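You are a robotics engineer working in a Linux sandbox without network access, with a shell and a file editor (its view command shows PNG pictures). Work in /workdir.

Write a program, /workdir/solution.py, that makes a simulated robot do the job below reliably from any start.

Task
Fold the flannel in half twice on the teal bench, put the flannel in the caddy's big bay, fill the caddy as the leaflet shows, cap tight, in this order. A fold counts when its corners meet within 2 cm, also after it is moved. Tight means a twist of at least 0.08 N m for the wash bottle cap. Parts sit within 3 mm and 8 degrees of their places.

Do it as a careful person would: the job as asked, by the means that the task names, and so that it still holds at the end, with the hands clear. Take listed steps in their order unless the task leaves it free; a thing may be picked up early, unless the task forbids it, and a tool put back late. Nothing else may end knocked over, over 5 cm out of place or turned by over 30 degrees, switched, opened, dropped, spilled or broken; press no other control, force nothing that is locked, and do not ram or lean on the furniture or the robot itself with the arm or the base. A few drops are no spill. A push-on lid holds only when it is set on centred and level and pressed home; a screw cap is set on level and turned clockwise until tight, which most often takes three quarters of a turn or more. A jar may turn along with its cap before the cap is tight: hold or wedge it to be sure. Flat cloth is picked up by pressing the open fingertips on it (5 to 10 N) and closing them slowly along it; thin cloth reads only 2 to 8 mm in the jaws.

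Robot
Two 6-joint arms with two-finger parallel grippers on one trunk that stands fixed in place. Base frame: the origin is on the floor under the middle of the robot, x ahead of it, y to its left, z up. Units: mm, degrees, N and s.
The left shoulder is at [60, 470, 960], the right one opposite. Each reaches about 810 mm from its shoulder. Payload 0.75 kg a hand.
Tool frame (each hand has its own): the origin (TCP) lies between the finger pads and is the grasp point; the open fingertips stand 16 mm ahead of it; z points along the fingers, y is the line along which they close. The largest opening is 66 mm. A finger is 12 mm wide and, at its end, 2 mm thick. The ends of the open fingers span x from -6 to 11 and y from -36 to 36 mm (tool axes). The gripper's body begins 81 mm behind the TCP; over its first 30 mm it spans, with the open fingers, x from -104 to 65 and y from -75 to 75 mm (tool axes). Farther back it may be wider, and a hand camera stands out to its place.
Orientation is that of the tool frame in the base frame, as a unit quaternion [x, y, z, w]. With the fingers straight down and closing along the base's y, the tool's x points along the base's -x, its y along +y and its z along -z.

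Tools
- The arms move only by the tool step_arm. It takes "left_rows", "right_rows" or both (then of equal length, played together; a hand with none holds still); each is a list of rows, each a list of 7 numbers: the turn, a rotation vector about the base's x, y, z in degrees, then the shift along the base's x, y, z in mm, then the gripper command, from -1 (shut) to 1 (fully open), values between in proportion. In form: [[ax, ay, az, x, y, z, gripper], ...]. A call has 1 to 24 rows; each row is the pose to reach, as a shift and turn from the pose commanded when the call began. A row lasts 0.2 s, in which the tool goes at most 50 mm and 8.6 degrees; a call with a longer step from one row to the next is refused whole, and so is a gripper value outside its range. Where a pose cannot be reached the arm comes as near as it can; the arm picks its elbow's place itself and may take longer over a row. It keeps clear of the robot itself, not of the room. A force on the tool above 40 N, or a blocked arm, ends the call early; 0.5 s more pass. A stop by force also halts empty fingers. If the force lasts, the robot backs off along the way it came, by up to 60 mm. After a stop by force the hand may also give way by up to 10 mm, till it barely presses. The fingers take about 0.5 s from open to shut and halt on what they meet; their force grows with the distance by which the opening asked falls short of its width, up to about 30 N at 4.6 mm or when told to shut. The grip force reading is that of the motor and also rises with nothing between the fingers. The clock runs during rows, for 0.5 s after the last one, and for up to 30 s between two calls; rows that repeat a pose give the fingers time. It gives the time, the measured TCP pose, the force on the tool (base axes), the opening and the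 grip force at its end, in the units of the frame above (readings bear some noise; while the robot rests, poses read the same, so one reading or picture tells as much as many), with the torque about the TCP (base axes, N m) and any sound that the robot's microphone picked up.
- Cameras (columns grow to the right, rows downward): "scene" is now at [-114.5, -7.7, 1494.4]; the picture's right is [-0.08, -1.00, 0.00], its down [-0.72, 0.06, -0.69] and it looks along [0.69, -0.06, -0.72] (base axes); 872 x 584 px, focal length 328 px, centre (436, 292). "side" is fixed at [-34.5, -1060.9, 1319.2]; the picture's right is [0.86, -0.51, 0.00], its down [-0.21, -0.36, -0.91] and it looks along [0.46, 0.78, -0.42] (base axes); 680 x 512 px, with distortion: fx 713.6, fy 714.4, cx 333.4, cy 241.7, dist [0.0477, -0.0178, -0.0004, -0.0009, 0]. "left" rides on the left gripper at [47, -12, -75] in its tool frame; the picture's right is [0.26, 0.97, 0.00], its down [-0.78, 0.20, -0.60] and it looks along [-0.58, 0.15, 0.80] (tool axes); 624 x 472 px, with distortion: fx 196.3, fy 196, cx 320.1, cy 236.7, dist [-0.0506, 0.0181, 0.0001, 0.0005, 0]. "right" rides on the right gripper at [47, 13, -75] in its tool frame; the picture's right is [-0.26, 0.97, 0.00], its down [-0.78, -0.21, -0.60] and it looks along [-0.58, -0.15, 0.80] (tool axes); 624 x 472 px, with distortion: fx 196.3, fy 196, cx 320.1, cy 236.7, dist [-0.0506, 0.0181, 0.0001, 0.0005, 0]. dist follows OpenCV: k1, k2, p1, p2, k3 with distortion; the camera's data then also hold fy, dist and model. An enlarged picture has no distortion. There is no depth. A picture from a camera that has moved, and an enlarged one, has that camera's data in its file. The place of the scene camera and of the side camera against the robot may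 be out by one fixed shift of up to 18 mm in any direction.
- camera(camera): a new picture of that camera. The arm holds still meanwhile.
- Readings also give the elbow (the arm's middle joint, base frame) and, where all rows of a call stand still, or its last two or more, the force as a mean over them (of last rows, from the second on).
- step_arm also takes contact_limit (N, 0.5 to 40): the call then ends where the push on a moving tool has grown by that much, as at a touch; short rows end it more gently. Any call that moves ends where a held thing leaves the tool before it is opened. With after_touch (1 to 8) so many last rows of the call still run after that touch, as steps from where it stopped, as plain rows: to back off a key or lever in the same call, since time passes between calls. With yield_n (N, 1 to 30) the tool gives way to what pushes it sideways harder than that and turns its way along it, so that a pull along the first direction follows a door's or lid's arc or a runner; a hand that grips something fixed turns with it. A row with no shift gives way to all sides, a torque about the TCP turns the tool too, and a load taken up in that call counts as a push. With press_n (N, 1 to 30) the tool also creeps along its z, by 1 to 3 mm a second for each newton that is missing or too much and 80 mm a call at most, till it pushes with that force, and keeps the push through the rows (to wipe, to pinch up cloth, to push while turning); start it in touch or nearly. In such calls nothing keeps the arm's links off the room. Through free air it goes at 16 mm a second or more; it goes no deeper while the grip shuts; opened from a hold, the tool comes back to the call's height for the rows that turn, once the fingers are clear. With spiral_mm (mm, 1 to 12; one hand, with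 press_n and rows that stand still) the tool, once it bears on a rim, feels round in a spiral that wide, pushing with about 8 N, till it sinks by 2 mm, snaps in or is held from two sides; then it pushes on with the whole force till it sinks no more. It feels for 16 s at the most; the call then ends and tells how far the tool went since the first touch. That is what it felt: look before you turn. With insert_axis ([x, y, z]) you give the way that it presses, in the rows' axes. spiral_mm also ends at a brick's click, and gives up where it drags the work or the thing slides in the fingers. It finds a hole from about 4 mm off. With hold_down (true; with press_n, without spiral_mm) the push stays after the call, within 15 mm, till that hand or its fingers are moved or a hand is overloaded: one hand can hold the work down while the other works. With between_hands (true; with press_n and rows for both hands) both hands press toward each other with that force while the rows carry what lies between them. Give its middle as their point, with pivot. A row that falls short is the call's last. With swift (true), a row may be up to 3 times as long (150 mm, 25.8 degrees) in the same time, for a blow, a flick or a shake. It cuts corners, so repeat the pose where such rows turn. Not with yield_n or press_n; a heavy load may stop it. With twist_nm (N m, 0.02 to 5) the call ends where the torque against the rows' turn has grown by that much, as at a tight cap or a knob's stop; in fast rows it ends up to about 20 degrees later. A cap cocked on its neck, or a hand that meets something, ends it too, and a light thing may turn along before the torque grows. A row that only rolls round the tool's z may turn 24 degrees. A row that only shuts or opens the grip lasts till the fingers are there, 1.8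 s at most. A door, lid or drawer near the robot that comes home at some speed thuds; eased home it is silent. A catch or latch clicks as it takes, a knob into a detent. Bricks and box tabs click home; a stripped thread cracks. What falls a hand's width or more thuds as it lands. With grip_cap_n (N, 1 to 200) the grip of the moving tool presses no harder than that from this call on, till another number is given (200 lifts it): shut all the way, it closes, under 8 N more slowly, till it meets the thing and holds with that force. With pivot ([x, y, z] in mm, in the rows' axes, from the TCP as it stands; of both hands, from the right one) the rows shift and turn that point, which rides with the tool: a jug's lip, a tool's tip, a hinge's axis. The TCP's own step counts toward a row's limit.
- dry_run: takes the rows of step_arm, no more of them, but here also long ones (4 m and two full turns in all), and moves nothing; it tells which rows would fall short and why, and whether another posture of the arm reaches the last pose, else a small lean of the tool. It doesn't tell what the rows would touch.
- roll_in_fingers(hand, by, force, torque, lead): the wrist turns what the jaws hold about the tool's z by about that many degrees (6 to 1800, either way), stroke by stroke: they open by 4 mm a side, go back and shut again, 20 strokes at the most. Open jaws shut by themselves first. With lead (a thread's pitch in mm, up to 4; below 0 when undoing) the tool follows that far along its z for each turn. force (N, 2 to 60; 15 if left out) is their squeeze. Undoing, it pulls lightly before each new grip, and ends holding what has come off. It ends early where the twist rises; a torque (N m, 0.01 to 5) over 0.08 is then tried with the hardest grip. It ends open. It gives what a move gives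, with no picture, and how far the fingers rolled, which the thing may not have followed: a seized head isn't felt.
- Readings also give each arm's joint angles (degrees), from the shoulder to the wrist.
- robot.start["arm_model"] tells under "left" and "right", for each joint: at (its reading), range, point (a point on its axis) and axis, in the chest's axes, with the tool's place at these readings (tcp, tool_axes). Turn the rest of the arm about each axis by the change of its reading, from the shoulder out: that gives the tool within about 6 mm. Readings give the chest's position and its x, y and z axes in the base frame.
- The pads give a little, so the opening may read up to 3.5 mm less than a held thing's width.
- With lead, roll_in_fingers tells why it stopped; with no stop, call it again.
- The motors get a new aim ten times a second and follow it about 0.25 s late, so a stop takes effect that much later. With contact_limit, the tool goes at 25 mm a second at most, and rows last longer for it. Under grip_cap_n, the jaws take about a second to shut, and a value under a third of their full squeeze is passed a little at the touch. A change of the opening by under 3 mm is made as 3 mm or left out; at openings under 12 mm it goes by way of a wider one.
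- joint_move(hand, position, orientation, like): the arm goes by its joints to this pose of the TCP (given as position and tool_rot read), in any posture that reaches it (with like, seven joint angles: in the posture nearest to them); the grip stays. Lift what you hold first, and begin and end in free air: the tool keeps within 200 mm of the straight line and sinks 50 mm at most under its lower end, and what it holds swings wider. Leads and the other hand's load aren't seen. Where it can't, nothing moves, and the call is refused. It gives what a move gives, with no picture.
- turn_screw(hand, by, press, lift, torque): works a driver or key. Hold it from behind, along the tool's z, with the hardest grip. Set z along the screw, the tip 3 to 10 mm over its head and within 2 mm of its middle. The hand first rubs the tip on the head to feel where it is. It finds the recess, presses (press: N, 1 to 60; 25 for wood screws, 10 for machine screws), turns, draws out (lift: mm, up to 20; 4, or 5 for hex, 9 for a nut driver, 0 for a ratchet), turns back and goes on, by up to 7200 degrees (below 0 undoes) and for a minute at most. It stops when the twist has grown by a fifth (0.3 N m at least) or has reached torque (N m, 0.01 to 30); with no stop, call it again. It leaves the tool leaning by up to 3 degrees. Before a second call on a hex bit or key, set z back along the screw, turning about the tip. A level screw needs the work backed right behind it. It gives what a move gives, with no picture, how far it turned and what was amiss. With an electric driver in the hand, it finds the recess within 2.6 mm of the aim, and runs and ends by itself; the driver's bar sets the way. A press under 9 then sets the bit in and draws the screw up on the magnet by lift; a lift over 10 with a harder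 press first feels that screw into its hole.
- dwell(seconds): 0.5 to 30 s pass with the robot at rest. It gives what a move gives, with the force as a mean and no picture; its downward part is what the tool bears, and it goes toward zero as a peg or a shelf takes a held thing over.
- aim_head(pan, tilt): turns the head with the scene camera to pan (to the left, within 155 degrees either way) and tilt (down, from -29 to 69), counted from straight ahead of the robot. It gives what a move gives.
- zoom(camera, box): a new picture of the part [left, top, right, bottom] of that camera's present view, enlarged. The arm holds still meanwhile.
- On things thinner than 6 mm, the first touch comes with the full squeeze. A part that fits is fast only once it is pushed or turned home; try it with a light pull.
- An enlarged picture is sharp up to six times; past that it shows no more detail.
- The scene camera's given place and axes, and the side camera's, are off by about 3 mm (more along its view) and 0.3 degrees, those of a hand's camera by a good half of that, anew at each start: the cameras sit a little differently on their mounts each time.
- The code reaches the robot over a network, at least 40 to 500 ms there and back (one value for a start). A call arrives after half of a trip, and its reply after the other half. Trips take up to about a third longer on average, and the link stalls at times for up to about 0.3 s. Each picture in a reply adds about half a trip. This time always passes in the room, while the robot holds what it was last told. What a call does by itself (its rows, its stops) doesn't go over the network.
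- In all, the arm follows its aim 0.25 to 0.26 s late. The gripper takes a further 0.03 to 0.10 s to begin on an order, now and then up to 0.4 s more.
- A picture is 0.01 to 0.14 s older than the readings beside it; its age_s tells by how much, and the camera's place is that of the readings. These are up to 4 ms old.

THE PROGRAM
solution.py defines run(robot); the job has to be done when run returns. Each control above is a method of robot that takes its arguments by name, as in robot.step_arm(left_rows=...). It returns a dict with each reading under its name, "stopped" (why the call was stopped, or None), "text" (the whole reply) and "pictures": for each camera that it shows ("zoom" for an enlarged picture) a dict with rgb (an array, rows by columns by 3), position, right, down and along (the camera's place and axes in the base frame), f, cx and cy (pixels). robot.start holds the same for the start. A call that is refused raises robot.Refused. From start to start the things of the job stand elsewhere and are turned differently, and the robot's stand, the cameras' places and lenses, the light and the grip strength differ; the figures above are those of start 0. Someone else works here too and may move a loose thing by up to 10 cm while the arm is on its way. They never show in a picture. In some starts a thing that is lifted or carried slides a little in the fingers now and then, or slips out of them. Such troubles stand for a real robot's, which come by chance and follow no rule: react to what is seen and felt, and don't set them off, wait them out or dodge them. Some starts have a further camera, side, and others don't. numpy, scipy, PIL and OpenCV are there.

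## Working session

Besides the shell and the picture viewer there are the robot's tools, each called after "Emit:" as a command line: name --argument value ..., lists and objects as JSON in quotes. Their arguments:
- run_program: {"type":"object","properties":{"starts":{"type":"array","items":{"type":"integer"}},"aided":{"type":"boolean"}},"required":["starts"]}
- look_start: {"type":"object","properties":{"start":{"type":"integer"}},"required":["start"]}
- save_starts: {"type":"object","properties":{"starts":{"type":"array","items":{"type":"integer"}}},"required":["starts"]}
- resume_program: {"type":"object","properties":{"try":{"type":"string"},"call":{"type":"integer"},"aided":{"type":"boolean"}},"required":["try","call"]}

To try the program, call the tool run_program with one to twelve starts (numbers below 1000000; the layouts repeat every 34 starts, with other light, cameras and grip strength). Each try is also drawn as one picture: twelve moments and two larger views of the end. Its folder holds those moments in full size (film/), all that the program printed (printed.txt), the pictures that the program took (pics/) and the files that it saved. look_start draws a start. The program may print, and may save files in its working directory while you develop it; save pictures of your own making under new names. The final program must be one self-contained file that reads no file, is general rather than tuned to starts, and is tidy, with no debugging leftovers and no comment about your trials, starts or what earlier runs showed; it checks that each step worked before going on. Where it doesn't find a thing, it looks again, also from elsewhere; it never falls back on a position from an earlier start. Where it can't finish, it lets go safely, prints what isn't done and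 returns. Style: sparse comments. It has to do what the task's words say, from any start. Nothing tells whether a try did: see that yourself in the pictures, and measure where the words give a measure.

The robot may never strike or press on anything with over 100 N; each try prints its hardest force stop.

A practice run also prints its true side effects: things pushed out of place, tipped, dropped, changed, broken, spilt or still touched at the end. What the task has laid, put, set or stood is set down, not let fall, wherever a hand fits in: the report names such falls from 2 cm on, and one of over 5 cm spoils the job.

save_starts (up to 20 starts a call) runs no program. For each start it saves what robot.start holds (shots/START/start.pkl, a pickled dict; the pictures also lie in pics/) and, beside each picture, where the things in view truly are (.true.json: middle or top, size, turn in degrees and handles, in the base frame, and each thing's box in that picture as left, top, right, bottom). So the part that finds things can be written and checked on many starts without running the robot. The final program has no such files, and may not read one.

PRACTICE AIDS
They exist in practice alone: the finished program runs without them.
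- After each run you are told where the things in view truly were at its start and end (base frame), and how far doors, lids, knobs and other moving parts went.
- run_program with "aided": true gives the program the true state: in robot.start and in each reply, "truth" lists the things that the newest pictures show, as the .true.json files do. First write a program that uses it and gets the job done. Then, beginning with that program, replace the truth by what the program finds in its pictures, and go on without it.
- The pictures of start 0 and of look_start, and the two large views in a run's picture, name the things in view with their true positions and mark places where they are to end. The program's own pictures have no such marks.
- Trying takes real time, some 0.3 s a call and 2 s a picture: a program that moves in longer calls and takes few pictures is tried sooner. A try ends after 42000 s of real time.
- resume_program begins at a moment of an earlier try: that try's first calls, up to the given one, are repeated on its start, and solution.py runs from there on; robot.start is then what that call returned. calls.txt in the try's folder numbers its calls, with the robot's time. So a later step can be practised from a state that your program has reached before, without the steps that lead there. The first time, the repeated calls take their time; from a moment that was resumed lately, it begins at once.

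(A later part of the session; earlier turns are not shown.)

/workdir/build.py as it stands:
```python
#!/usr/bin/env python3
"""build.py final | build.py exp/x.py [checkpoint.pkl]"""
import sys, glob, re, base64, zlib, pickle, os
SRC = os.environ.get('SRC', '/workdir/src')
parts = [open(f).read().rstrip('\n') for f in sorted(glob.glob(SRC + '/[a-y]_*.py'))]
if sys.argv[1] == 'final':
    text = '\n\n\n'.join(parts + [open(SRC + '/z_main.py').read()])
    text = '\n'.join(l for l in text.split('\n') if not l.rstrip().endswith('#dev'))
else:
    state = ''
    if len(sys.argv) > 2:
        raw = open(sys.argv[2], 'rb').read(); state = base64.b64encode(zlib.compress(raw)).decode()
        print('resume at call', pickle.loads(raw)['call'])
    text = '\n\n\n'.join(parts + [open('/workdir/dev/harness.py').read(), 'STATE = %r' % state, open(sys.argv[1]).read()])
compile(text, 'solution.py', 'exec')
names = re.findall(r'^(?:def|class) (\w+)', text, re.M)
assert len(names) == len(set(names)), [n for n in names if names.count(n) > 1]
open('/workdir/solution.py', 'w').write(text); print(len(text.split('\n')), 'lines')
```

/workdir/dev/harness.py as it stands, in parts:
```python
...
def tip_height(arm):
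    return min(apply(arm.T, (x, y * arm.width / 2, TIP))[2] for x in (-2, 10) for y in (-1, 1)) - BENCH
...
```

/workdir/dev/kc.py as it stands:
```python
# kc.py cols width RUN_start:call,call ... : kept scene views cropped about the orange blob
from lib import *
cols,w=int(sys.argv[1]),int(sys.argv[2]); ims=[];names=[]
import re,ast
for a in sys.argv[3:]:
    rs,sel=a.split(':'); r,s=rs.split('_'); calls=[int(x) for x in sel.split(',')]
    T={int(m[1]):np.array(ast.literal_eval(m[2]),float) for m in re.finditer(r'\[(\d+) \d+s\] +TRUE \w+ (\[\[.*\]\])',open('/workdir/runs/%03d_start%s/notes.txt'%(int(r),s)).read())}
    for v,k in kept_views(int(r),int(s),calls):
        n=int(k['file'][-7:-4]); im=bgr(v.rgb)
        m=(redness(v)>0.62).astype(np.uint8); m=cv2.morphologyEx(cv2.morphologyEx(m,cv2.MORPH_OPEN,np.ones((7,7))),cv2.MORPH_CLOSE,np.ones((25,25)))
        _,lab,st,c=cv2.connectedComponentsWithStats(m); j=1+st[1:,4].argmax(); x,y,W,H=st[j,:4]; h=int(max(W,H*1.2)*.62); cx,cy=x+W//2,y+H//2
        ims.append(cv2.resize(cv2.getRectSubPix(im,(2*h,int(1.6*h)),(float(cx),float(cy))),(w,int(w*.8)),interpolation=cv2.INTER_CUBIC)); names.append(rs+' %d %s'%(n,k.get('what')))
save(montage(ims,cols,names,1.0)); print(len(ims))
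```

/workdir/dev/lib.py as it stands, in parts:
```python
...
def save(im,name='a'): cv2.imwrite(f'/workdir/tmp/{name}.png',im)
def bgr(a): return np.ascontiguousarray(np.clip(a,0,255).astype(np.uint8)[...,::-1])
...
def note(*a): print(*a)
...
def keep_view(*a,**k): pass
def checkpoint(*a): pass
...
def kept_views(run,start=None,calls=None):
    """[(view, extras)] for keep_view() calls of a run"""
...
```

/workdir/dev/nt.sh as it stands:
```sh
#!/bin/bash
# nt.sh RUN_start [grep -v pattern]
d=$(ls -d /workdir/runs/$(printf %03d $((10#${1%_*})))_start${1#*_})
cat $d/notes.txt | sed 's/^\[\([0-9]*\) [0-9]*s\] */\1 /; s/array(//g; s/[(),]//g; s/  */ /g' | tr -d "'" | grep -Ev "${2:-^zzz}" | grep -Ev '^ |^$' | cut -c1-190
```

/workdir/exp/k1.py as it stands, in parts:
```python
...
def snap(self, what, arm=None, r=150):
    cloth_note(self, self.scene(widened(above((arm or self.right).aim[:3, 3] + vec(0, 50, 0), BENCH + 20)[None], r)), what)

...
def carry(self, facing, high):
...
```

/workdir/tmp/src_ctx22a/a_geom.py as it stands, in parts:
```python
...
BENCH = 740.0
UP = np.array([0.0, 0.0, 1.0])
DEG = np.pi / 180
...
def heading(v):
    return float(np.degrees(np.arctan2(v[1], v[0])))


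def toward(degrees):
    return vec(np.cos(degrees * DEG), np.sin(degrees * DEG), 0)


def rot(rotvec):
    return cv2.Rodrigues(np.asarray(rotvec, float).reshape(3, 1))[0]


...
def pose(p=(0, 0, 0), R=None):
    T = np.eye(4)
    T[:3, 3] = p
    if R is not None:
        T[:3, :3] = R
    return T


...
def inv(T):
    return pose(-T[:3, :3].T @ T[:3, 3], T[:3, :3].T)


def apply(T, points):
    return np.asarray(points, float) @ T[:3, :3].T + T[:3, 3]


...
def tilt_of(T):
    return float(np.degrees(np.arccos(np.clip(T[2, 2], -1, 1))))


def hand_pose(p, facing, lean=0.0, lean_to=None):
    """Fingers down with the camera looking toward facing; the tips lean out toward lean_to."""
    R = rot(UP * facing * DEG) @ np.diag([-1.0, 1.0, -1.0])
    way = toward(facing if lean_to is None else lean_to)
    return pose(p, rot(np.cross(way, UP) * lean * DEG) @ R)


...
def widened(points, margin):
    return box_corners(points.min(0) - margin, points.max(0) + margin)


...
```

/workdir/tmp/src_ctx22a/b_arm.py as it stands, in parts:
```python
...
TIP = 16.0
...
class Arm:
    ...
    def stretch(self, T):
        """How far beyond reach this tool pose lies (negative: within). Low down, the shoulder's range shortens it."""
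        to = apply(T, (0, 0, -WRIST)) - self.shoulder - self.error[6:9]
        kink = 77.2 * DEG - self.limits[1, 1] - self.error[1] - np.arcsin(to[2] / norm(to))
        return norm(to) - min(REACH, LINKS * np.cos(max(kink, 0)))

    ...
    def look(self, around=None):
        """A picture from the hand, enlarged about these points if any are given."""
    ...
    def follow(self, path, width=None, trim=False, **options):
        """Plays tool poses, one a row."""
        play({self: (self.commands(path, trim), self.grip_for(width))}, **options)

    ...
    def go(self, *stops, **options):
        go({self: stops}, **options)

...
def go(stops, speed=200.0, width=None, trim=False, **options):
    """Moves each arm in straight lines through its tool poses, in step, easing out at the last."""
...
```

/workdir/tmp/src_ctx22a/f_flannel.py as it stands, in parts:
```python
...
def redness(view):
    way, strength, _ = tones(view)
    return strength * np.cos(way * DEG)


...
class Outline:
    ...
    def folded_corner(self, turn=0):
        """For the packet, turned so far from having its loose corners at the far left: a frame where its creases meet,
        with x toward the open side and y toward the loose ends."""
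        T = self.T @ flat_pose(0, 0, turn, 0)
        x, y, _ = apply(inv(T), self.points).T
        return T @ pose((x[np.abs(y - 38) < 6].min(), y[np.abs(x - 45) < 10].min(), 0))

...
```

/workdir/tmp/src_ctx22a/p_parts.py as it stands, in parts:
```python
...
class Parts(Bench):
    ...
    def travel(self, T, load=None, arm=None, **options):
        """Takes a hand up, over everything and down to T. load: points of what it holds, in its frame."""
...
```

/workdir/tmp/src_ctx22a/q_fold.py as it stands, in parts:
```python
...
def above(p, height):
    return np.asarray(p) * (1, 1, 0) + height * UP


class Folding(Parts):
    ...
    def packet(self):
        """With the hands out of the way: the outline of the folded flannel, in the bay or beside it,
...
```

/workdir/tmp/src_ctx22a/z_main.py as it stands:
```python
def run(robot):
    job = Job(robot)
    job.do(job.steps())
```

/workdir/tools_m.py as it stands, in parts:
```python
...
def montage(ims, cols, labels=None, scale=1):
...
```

View /workdir/tmp/a.png

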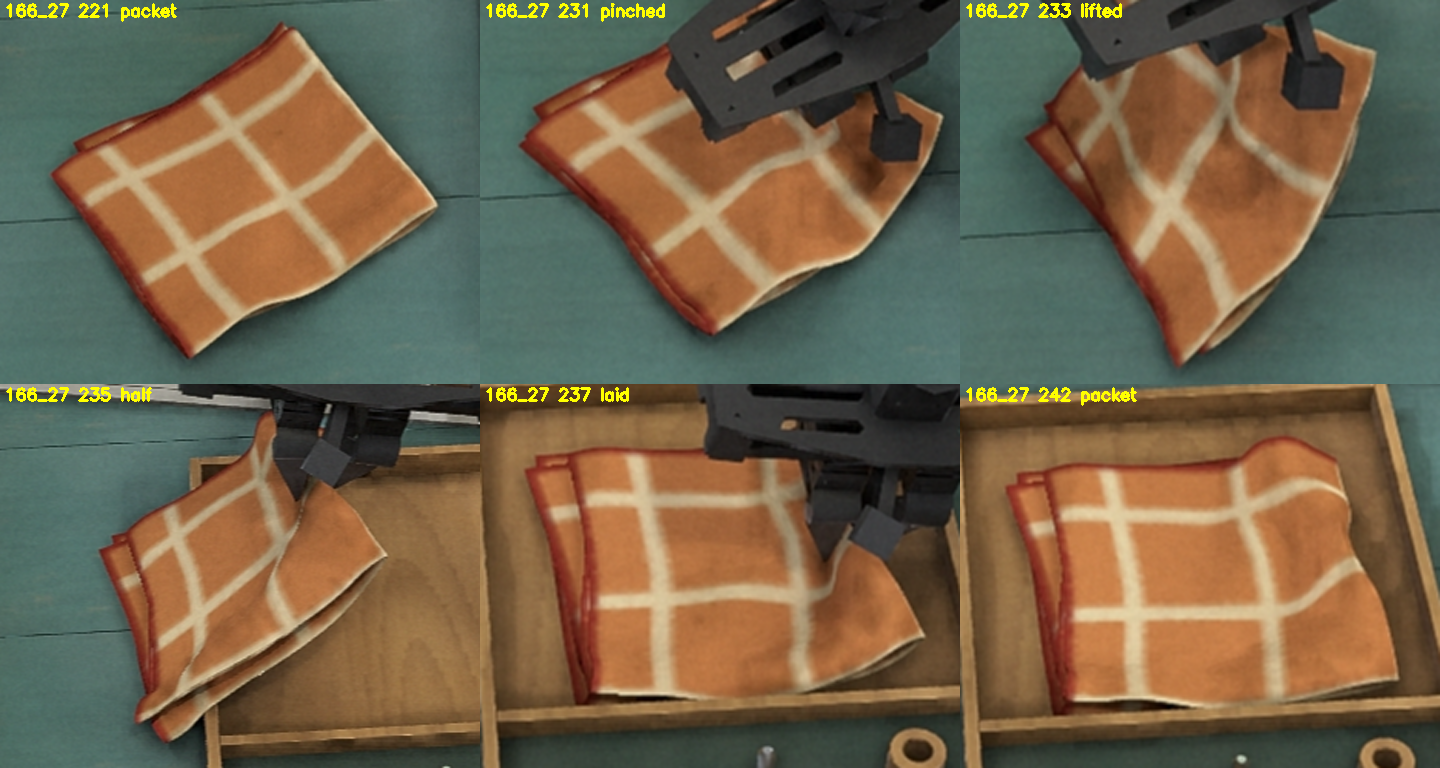

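```bash
cd /workdir && cat >> exp/e_base.py <<'E'

def scoop_pose(arm, p, facing, dip, width, lean=12.0):
    for lean in np.arange(lean, 60, 0.5):
        T = pose(p + UP * (BENCH + 6 * np.sin(lean * DEG)), rot(toward(facing) * dip * DEG) @ hand_pose(p, facing, lean)[:3, :3]) @ pose((-4, width / 2, -TIP))
        if arm.stretch(T) < -10:
            break
    return T

def scoop(self, dip=14, s=70, high=85, rise=24, push=16, more=24, go_on=True):
    arm = self.right
    outline, q = self.packet()
    F = outline.folded_corner(0 if outline.yaw > -20 else 90)
    x, y, _ = apply(inv(F), outline.points).T
    nose = y[np.abs(x - s) < 10].min()
    facing = heading(F[:3, 0])
    def at(inward, height, width):
        return scoop_pose(arm, above(apply(F, (s, nose + inward, 0)), height), facing, dip, width)
    def peek(what):
        keep_view(arm.look(widened(apply(arm.aim, (4, 0, TIP))[None], 30)), what=what)
    self.travel(at(-12, 50, 66), arm=arm, width=66)
    arm.go(at(-12, 14, 66), speed=60, trim=True)
    arm.go(at(-12, 3, 66), at(push, 3, 66), speed=30, trim=True)
    note('  tips', apply(inv(F) @ arm.T, (4, -33, TIP)) - (s, nose, 0), tip_height(arm), 'lean', 180 - tilt_of(arm.aim), facing)
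    snap(self, 'pushed'); peek('pushed')
    ws = np.linspace(66, 36, 7)[1:]
    arm.follow([at(push + more * k, 3 + (rise - 3) * k, w) for k, w in zip(np.linspace(0, 1, 7)[1:], ws)], width=ws)
    snap(self, 'scooped'); peek('scooped')
    ws = np.linspace(36, 0, 6)[1:]
    arm.follow([at(push + more + 4 * k, rise, w) for k, w in zip(np.linspace(0, 1, 6)[1:], ws)], width=ws)
    note('  pinch', arm.width)
    snap(self, 'pinched'); peek('pinched')
    if arm.width < 1.2 or not go_on:
        return
    arm.go(at(push + more + high * 0.3, high, 0), speed=50)
    note('  held', arm.width)
    checkpoint(self, 'lifted')
    carry(self, facing, high)
E
cat exp/e_base.py > exp/k1.py; cat >> exp/k1.py <<'E'
def experiment(job):
    scoop(job)
E
./build.py exp/k1.py runs/165_start27/ck_slanted.pkl
cd dev; cat > kc2.py <<'E'
# kc2.py cols width RUN_start [skip]: all kept views; scene views cropped about the orange blob
from lib import *
cols,w=int(sys.argv[1]),int(sys.argv[2]); ims=[];names=[]
r,s=sys.argv[3].split('_')
for v,k in list(kept_views(int(r),int(s)))[int(sys.argv[4]) if len(sys.argv)>4 else 0:]:
    n=int(k['file'][-7:-4]); im=bgr(v.rgb)
    if v.T[2,3]>1400:
        m=(redness(v)>0.62).astype(np.uint8); m=cv2.morphologyEx(cv2.morphologyEx(m,cv2.MORPH_OPEN,np.ones((7,7))),cv2.MORPH_CLOSE,np.ones((25,25)))
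        _,lab,st,c=cv2.connectedComponentsWithStats(m); j=1+st[1:,4].argmax(); x,y,W,H=st[j,:4]; h=int(max(W,H*1.2)*.62); cx,cy=x+W//2,y+H//2
        im=cv2.getRectSubPix(im,(2*h,int(1.6*h)),(float(cx),float(cy)))
    ims.append(cv2.resize(im,(w,int(w*.8)),interpolation=cv2.INTER_CUBIC)); names.append('%d %s'%(n,k.get('what')))
save(montage(ims,cols,names,1.0))
E
cat > eh.sh <<'E'
# eh.sh RUN_start [cols w skip] : notes + crops of all views
./nt.sh $1 'follow|press|CHECK|END|^[0-9]+ packet' | cut -c1-150
python3 kc2.py ${2:-4} ${3:-380} $1 ${4:-1}
E
```

```text
resume at call 216
2365 lines
```

Emit:
resume_program --try "165_start27" --call 216 --aided true

```text
start 27: the program ran to its end; ended at 496 s after 27 calls; force stops 0; side effects: none; picture: runs/167_start27/film.png
truly, at the start (base frame, mm): flannel middle [488.0, 252.0, 741.0], its own corners [[309.0, 382.0, 741.0], [356.0, 84.0, 741.0], [657.0, 126.0, 741.0], [610.0, 424.0, 743.0]], 100% lying open; teal bench top [620.0, 30.0, 740.0], turned -90.0 degrees; caddy's big bay top [551.0, -120.0, 748.0], turned -90.0 degrees; velvet record brush middle [384.0, -271.0, 758.0], turned -175.0 degrees; record wash bottle middle [451.0, -457.0, 780.0], turned -30.0 degrees; record weight middle [529.0, -315.0, 758.0], turned 73.0 degrees; spindle adapter middle [420.0, -376.0, 749.0], turned -77.0 degrees; spindle adapter middle [613.0, -378.0, 749.0], turned 67.0 degrees; stylus brush middle [509.0, -414.0, 760.0], turned -134.0 degrees; wash bottle cap middle [321.0, -330.0, 749.0], turned -169.0 degrees; record care caddy middle [485.0, -120.0, 761.0], turned -90.0 degrees; brush stand middle [595.0, -285.0, 749.0], turned 180.0 degrees
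truly, at the end (base frame, mm): flannel middle [532.0, -104.0, 752.0], its own corners [[606.0, -37.0, 749.0], [594.0, -25.0, 752.0], [593.0, -26.0, 751.0], [594.0, -26.0, 749.0]], 27% lying open; teal bench top [620.0, 30.0, 740.0], turned -90.0 degrees; caddy's big bay top [551.0, -120.0, 748.0], turned -90.0 degrees; velvet record brush middle [384.0, -271.0, 758.0], turned -175.0 degrees; record wash bottle middle [451.0, -457.0, 780.0], turned -30.0 degrees; record weight middle [529.0, -315.0, 758.0], turned 73.0 degrees; spindle adapter middle [420.0, -376.0, 749.0], turned -77.0 degrees; spindle adapter middle [613.0, -378.0, 749.0], turned 67.0 degrees; stylus brush middle [509.0, -414.0, 760.0], turned -134.0 degrees; wash bottle cap middle [321.0, -330.0, 749.0], turned -169.0 degrees; brush stand middle [595.0, -285.0, 749.0], turned 180.0 degrees
```

```bash
cd /workdir/dev && ./eh.sh 167_27
```

```text
221 TRUE packet [[456 202 1] [435 211 3] [434 210 1] [437 209 1]] top 20.00 AB 20 DC 2 max 23
224 tips [ 0.02 15.8 5.75] 3.40 lean 27.57 35.28
225 TRUE pushed [[452 210 1] [430 219 3] [429 219 1] [433 217 1]] top 19.00 AB 20 DC 2 max 25
228 TRUE scooped [[449 215 1] [427 224 3] [427 224 1] [430 222 1]] top 42.00 AB 20 DC 2 max 24
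230 pinch 3.00
231 TRUE pinched [[449 215 1] [427 224 3] [427 224 1] [430 222 1]] top 37.00 AB 20 DC 2 max 24
233 held 3.00
236 TRUE half [[602 38 1] [586 54 3] [586 53 1] [588 51 1]] top 94.00 AB 19 DC 2 max 23
238 TRUE laid [[604 -38 9] [592 -26 12] [590 -27 11] [592 -27 9]] top 38.00 AB 16 DC 2 max 18
243 TRUE packet [[604 -39 9] [592 -27 12] [591 -28 11] [592 -28 9]] top 33.00 AB 16 DC 2 max 17
```

View /workdir/tmp/a.png

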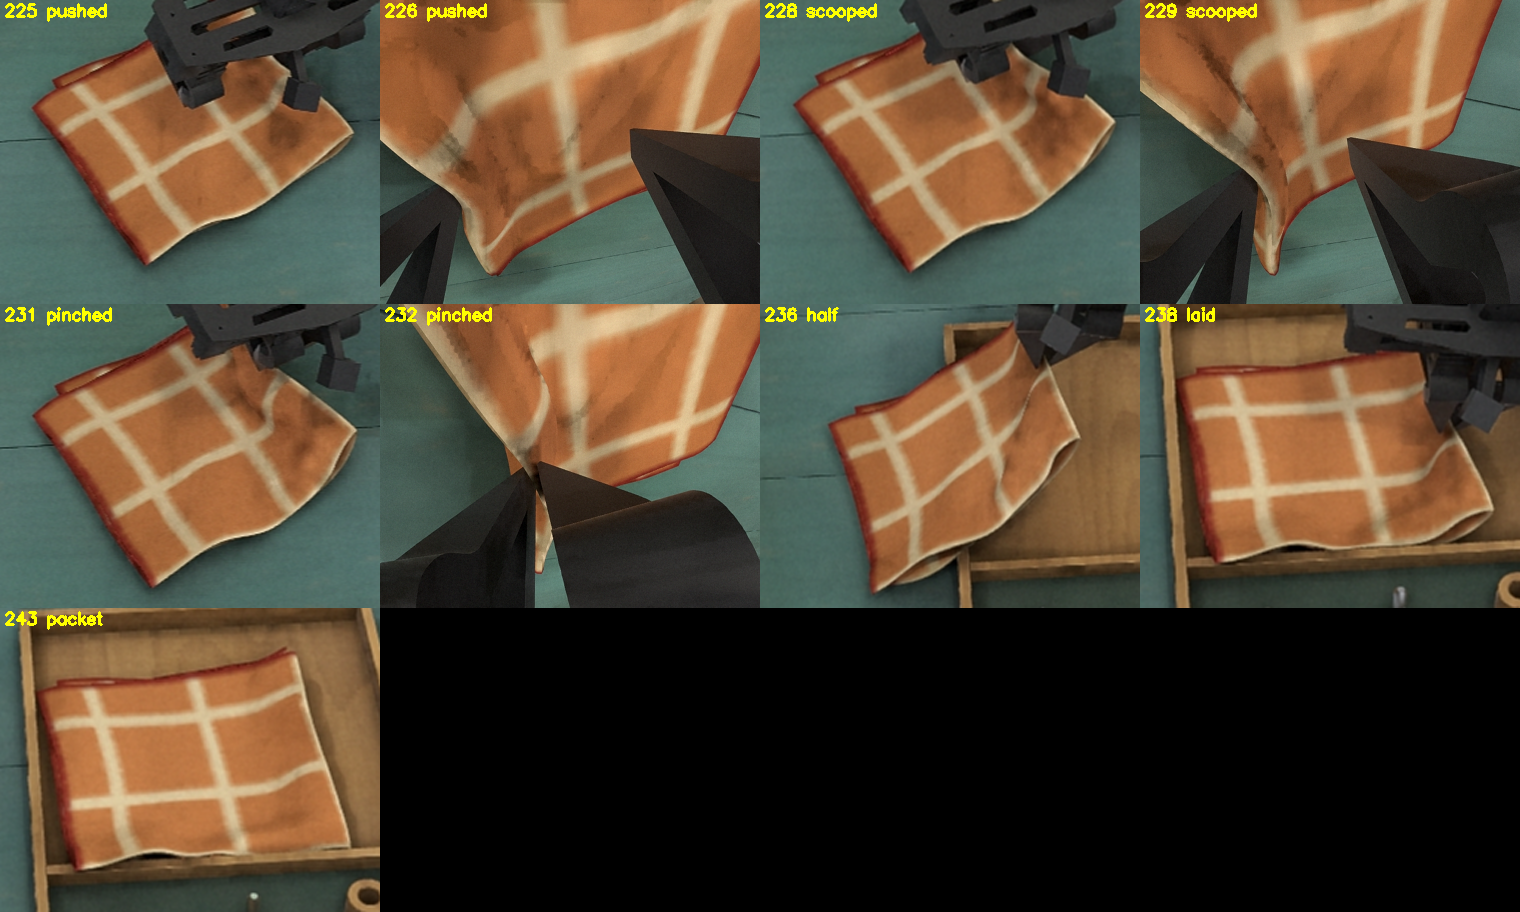

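```bash
cd /workdir/dev
./nt.sh 164_7 'follow' | sed -n '/CHECKPOINT turned$/,/squared/p' | grep -E 'press|sided|knock' | cut -c1-150; python3 kc.py 4 400 164_7:141,152,162,203 164_27:127,138,148 164_15:162; cat dry.py | head -70
```

```text
141 knock 164.00 -89.31 -177.01
144 press [left 1.7 push 6.0 f 3.8 [-4.1 2.3]]
145 press [left 1.6 push 8.2 f 4.0 [-2.5 1.8]]
146 press [left 1.5 push 10.2 f 5.5 [-5.2 2.8]]
149 press [right -1.8 push 2.0 f 2.5 [-3.8 -7.7]]
152 TRUE sided [[354 38 1] [358 32 3] [359 32 1] [357 34 1]] top 33.00 AB 5 DC 2 max 8
162 knock 168.01 -96.11 -155.00
165 press [left 1.5 push 6.0 f 3.9 [-4. 3.7]]
166 press [left 1.4 push 8.1 f 4.2 [-2.5 2.5]]
167 press [left 1.4 push 9.9 f 4.2 [-3.7 3.6]]
168 press [left 1.4 push 11.7 f 5.7 [-1.6 2.1]]
171 press [right -1.7 push 2.0 f 4.1 [-4.3 -6.9]]
174 TRUE sided [[366 35 1] [371 32 2] [373 32 1] [368 33 2]] top 40.00 AB 3 DC 2 max 8
184 knock 175.45 -102.30 -154.45
187 press [left 1.6 push 6.0 f 5.3 [-4.4 4.1]]
190 press [right -2.0 push 2.0 f 3.4 [-5.6 -8.6]]
193 TRUE sided [[383 32 1] [377 32 1] [380 32 2] [383 32 2]] top 37.00 AB 1 DC 3 max 6
8
# kinematic dry run of the cloth phase for each layout: least clearances by step
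from lib import *
import inspect
from scipy.spatial import cKDTree
def note(*a): pass
REC=[]
def body(w): return np.r_[hand_points(w),lattice((-116,-22,-138),(-62,22,-94),11),lattice((-30,-35,-200),(30,35,-100),15),lattice((-19,-76,-100),(19,76,-73),12),lattice((40,-36,-118),(80,36,-78),10)]
_cmd=Arm.commands
def commands(self,path,trim=False):
    self.path=list(path); return _cmd(self,path,False)
Arm.commands=commands
def play(moves,**o):
    st=inspect.stack(0)[::-1]; st=[f for f in st if 'src/' in f.filename]; names=[f.function for f in st]; line=[f.lineno for f in st if f.filename.endswith('q_fold.py') and f.function not in ('move','press','hover','gather')][-1:]
    step='/'.join(n for n in names if n in ('square_up','into_corner','line_up','knock_up','stow','tow','slide','pinch_middle','fold','cross_wall','park','let_be','travel'))+str(line)
    n=len(next(iter(moves.values()))[0])
    for k in range(n):
        for a in moves:
            if len(getattr(a,'path',[]))==n: a.now=a.path[k]
            a.grip=float(np.broadcast_to(moves[a][1],n)[k])
        REC.append((step,[(a.now,a.width) for a in job.hands]))
    for a in moves: a.q=a.goal; a.read=a._chain(a.q)[0]; a.path=[]
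import lib; lib.play=play; lib.note=note; lib.tip_height=lambda a:0; lib.cloth_note=lambda *a,**k:0; lib.line_near=lambda v,g,*a:g; lib.keep_view=lambda *a,**k:0
Arm.width=property(lambda a:max(3,33*(a.grip+1)))
Arm.value=lambda a,n: vec(0,0,30) if 'force' in n else np.array(a.reply[f"{a.side}_{n}"],float)
Arm.sync=lambda a:None; Arm.look=lambda *a:None
def rect(T,a,b):
    return Outline(apply(T,lattice((-a,-b,0),(a,b,0),3)))
class Dry(Job):
    def scene(s,*a): return None
    def parked(s):
        for a in s.hands: s.park(a)
    def flannel(s): s.parked(); return s.state
    def packet(s): s.parked(); return s.state,s.quarters
    def tow(s,arm,spot,shift): Job.tow(s,arm,spot,shift); s.state=Outline(s.state.points+shift)
    def slide(s,o,end,spots):
        Job.slide(s,o,end,spots); s.state=rect(end,*o.half[:2])
        if heading(end[:3,0])>90: s.quarters=(s.quarters-1)%4; s.state=rect(flat_pose(*end[:2,3],2),78,78)
    def fold(s,o,layers):
        Job.fold(s,o,layers); tip=apply(s.right.aim,(4,0,TIP))
        s.state=rect(flat_pose(tip[0]-89,tip[1]-27+o.half[1]),76,o.half[1]); s.quarters=3
    def cross_wall(s,o,b): Job.cross_wall(s,o,b); s.state=rect(s.bay@pose((5,-10,0)),78,78)
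    def knock_up(s,o,w): Job.knock_up(s,o,w); s.state=rect(flat_pose(o.T[0,3],w[1,3]+64),78,64)
    def into_corner(s,o,c,r): Job.into_corner(s,o,c,r); s.state=rect(c@pose((-73,-64,0)),73,64)
seen=set()
for k in (map(int,sys.argv[1:]) if sys.argv[1:] else range(34)):
    tr={t['name']:t for t in truth(k)}; c=tr['record care caddy']['centre']; key=(round(c[0]/10),round(c[1]/10))
    if key in seen and not sys.argv[1:]: continue
    seen.add(key)
    f=Fake(); f.start=shot(k); job=Dry(f); job.caddy=flat_pose(c[0],c[1]); job.area=job.caddy[:3,3]
    job.leaflet=spot_leaflet(View(f.start["pictures"]["scene"]),job.caddy)
    for a in job.hands: a.rest(); a.now=a.aim
    P=np.array(tr['flannel']['own_corners'],float); o=Outline(P); job.state=rect(o.T,153,152)
    REC.clear(); job.fold_twice(); job.stow()
    solids=caddy_solids(job.caddy); slab=Solid(flat_pose(-115,0),300,700,-100,95)
    res={}
    for step,hands in REC:
        if 'park' in step or os.environ.get('ONLY','') not in step: continue
        pts=[apply(T,body(w)) for T,w in hands]; up=[apply(T,body(w)[body(w)[:,2]<-55]) for T,w in hands]
        d=dict(hh=cKDTree(pts[0]).query(pts[1],distance_upper_bound=60)[0].min() if norm(hands[0][0][:3,3]-hands[1][0][:3,3])<260 else 99)
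        for s,p,u,(T,w),a in zip('LR',pts,up,hands,job.hands):
            d[s+'caddy']=min(x.distance(p).min() for x in solids) if T[2,3]<BENCH+120 else 99
            d[s+'leaf']=Solid(job.leaflet@pose((90,0,0)),90,214,0,310).distance(p).min(); d[s+'slab']=slab.distance(p).min(); d[s+'low']=u[:,2].min()-BENCH; d[s+'reach']=8-a.stretch(T)
        for n,v in d.items(): res.setdefault(step,{})[n]=min(res.get(step,{}).get(n,99),v)
    print(k,c[:2])
    for step,d in res.items():
        bad={n:round(v) for n,v in d.items() if v<(16 if 'low' in n else 7.5 if 'reach' in n else 6)}
        if bad: print('    ',step,bad)
    if os.environ.get('SEQ'):
        last=None
        for step,hands in REC:
```

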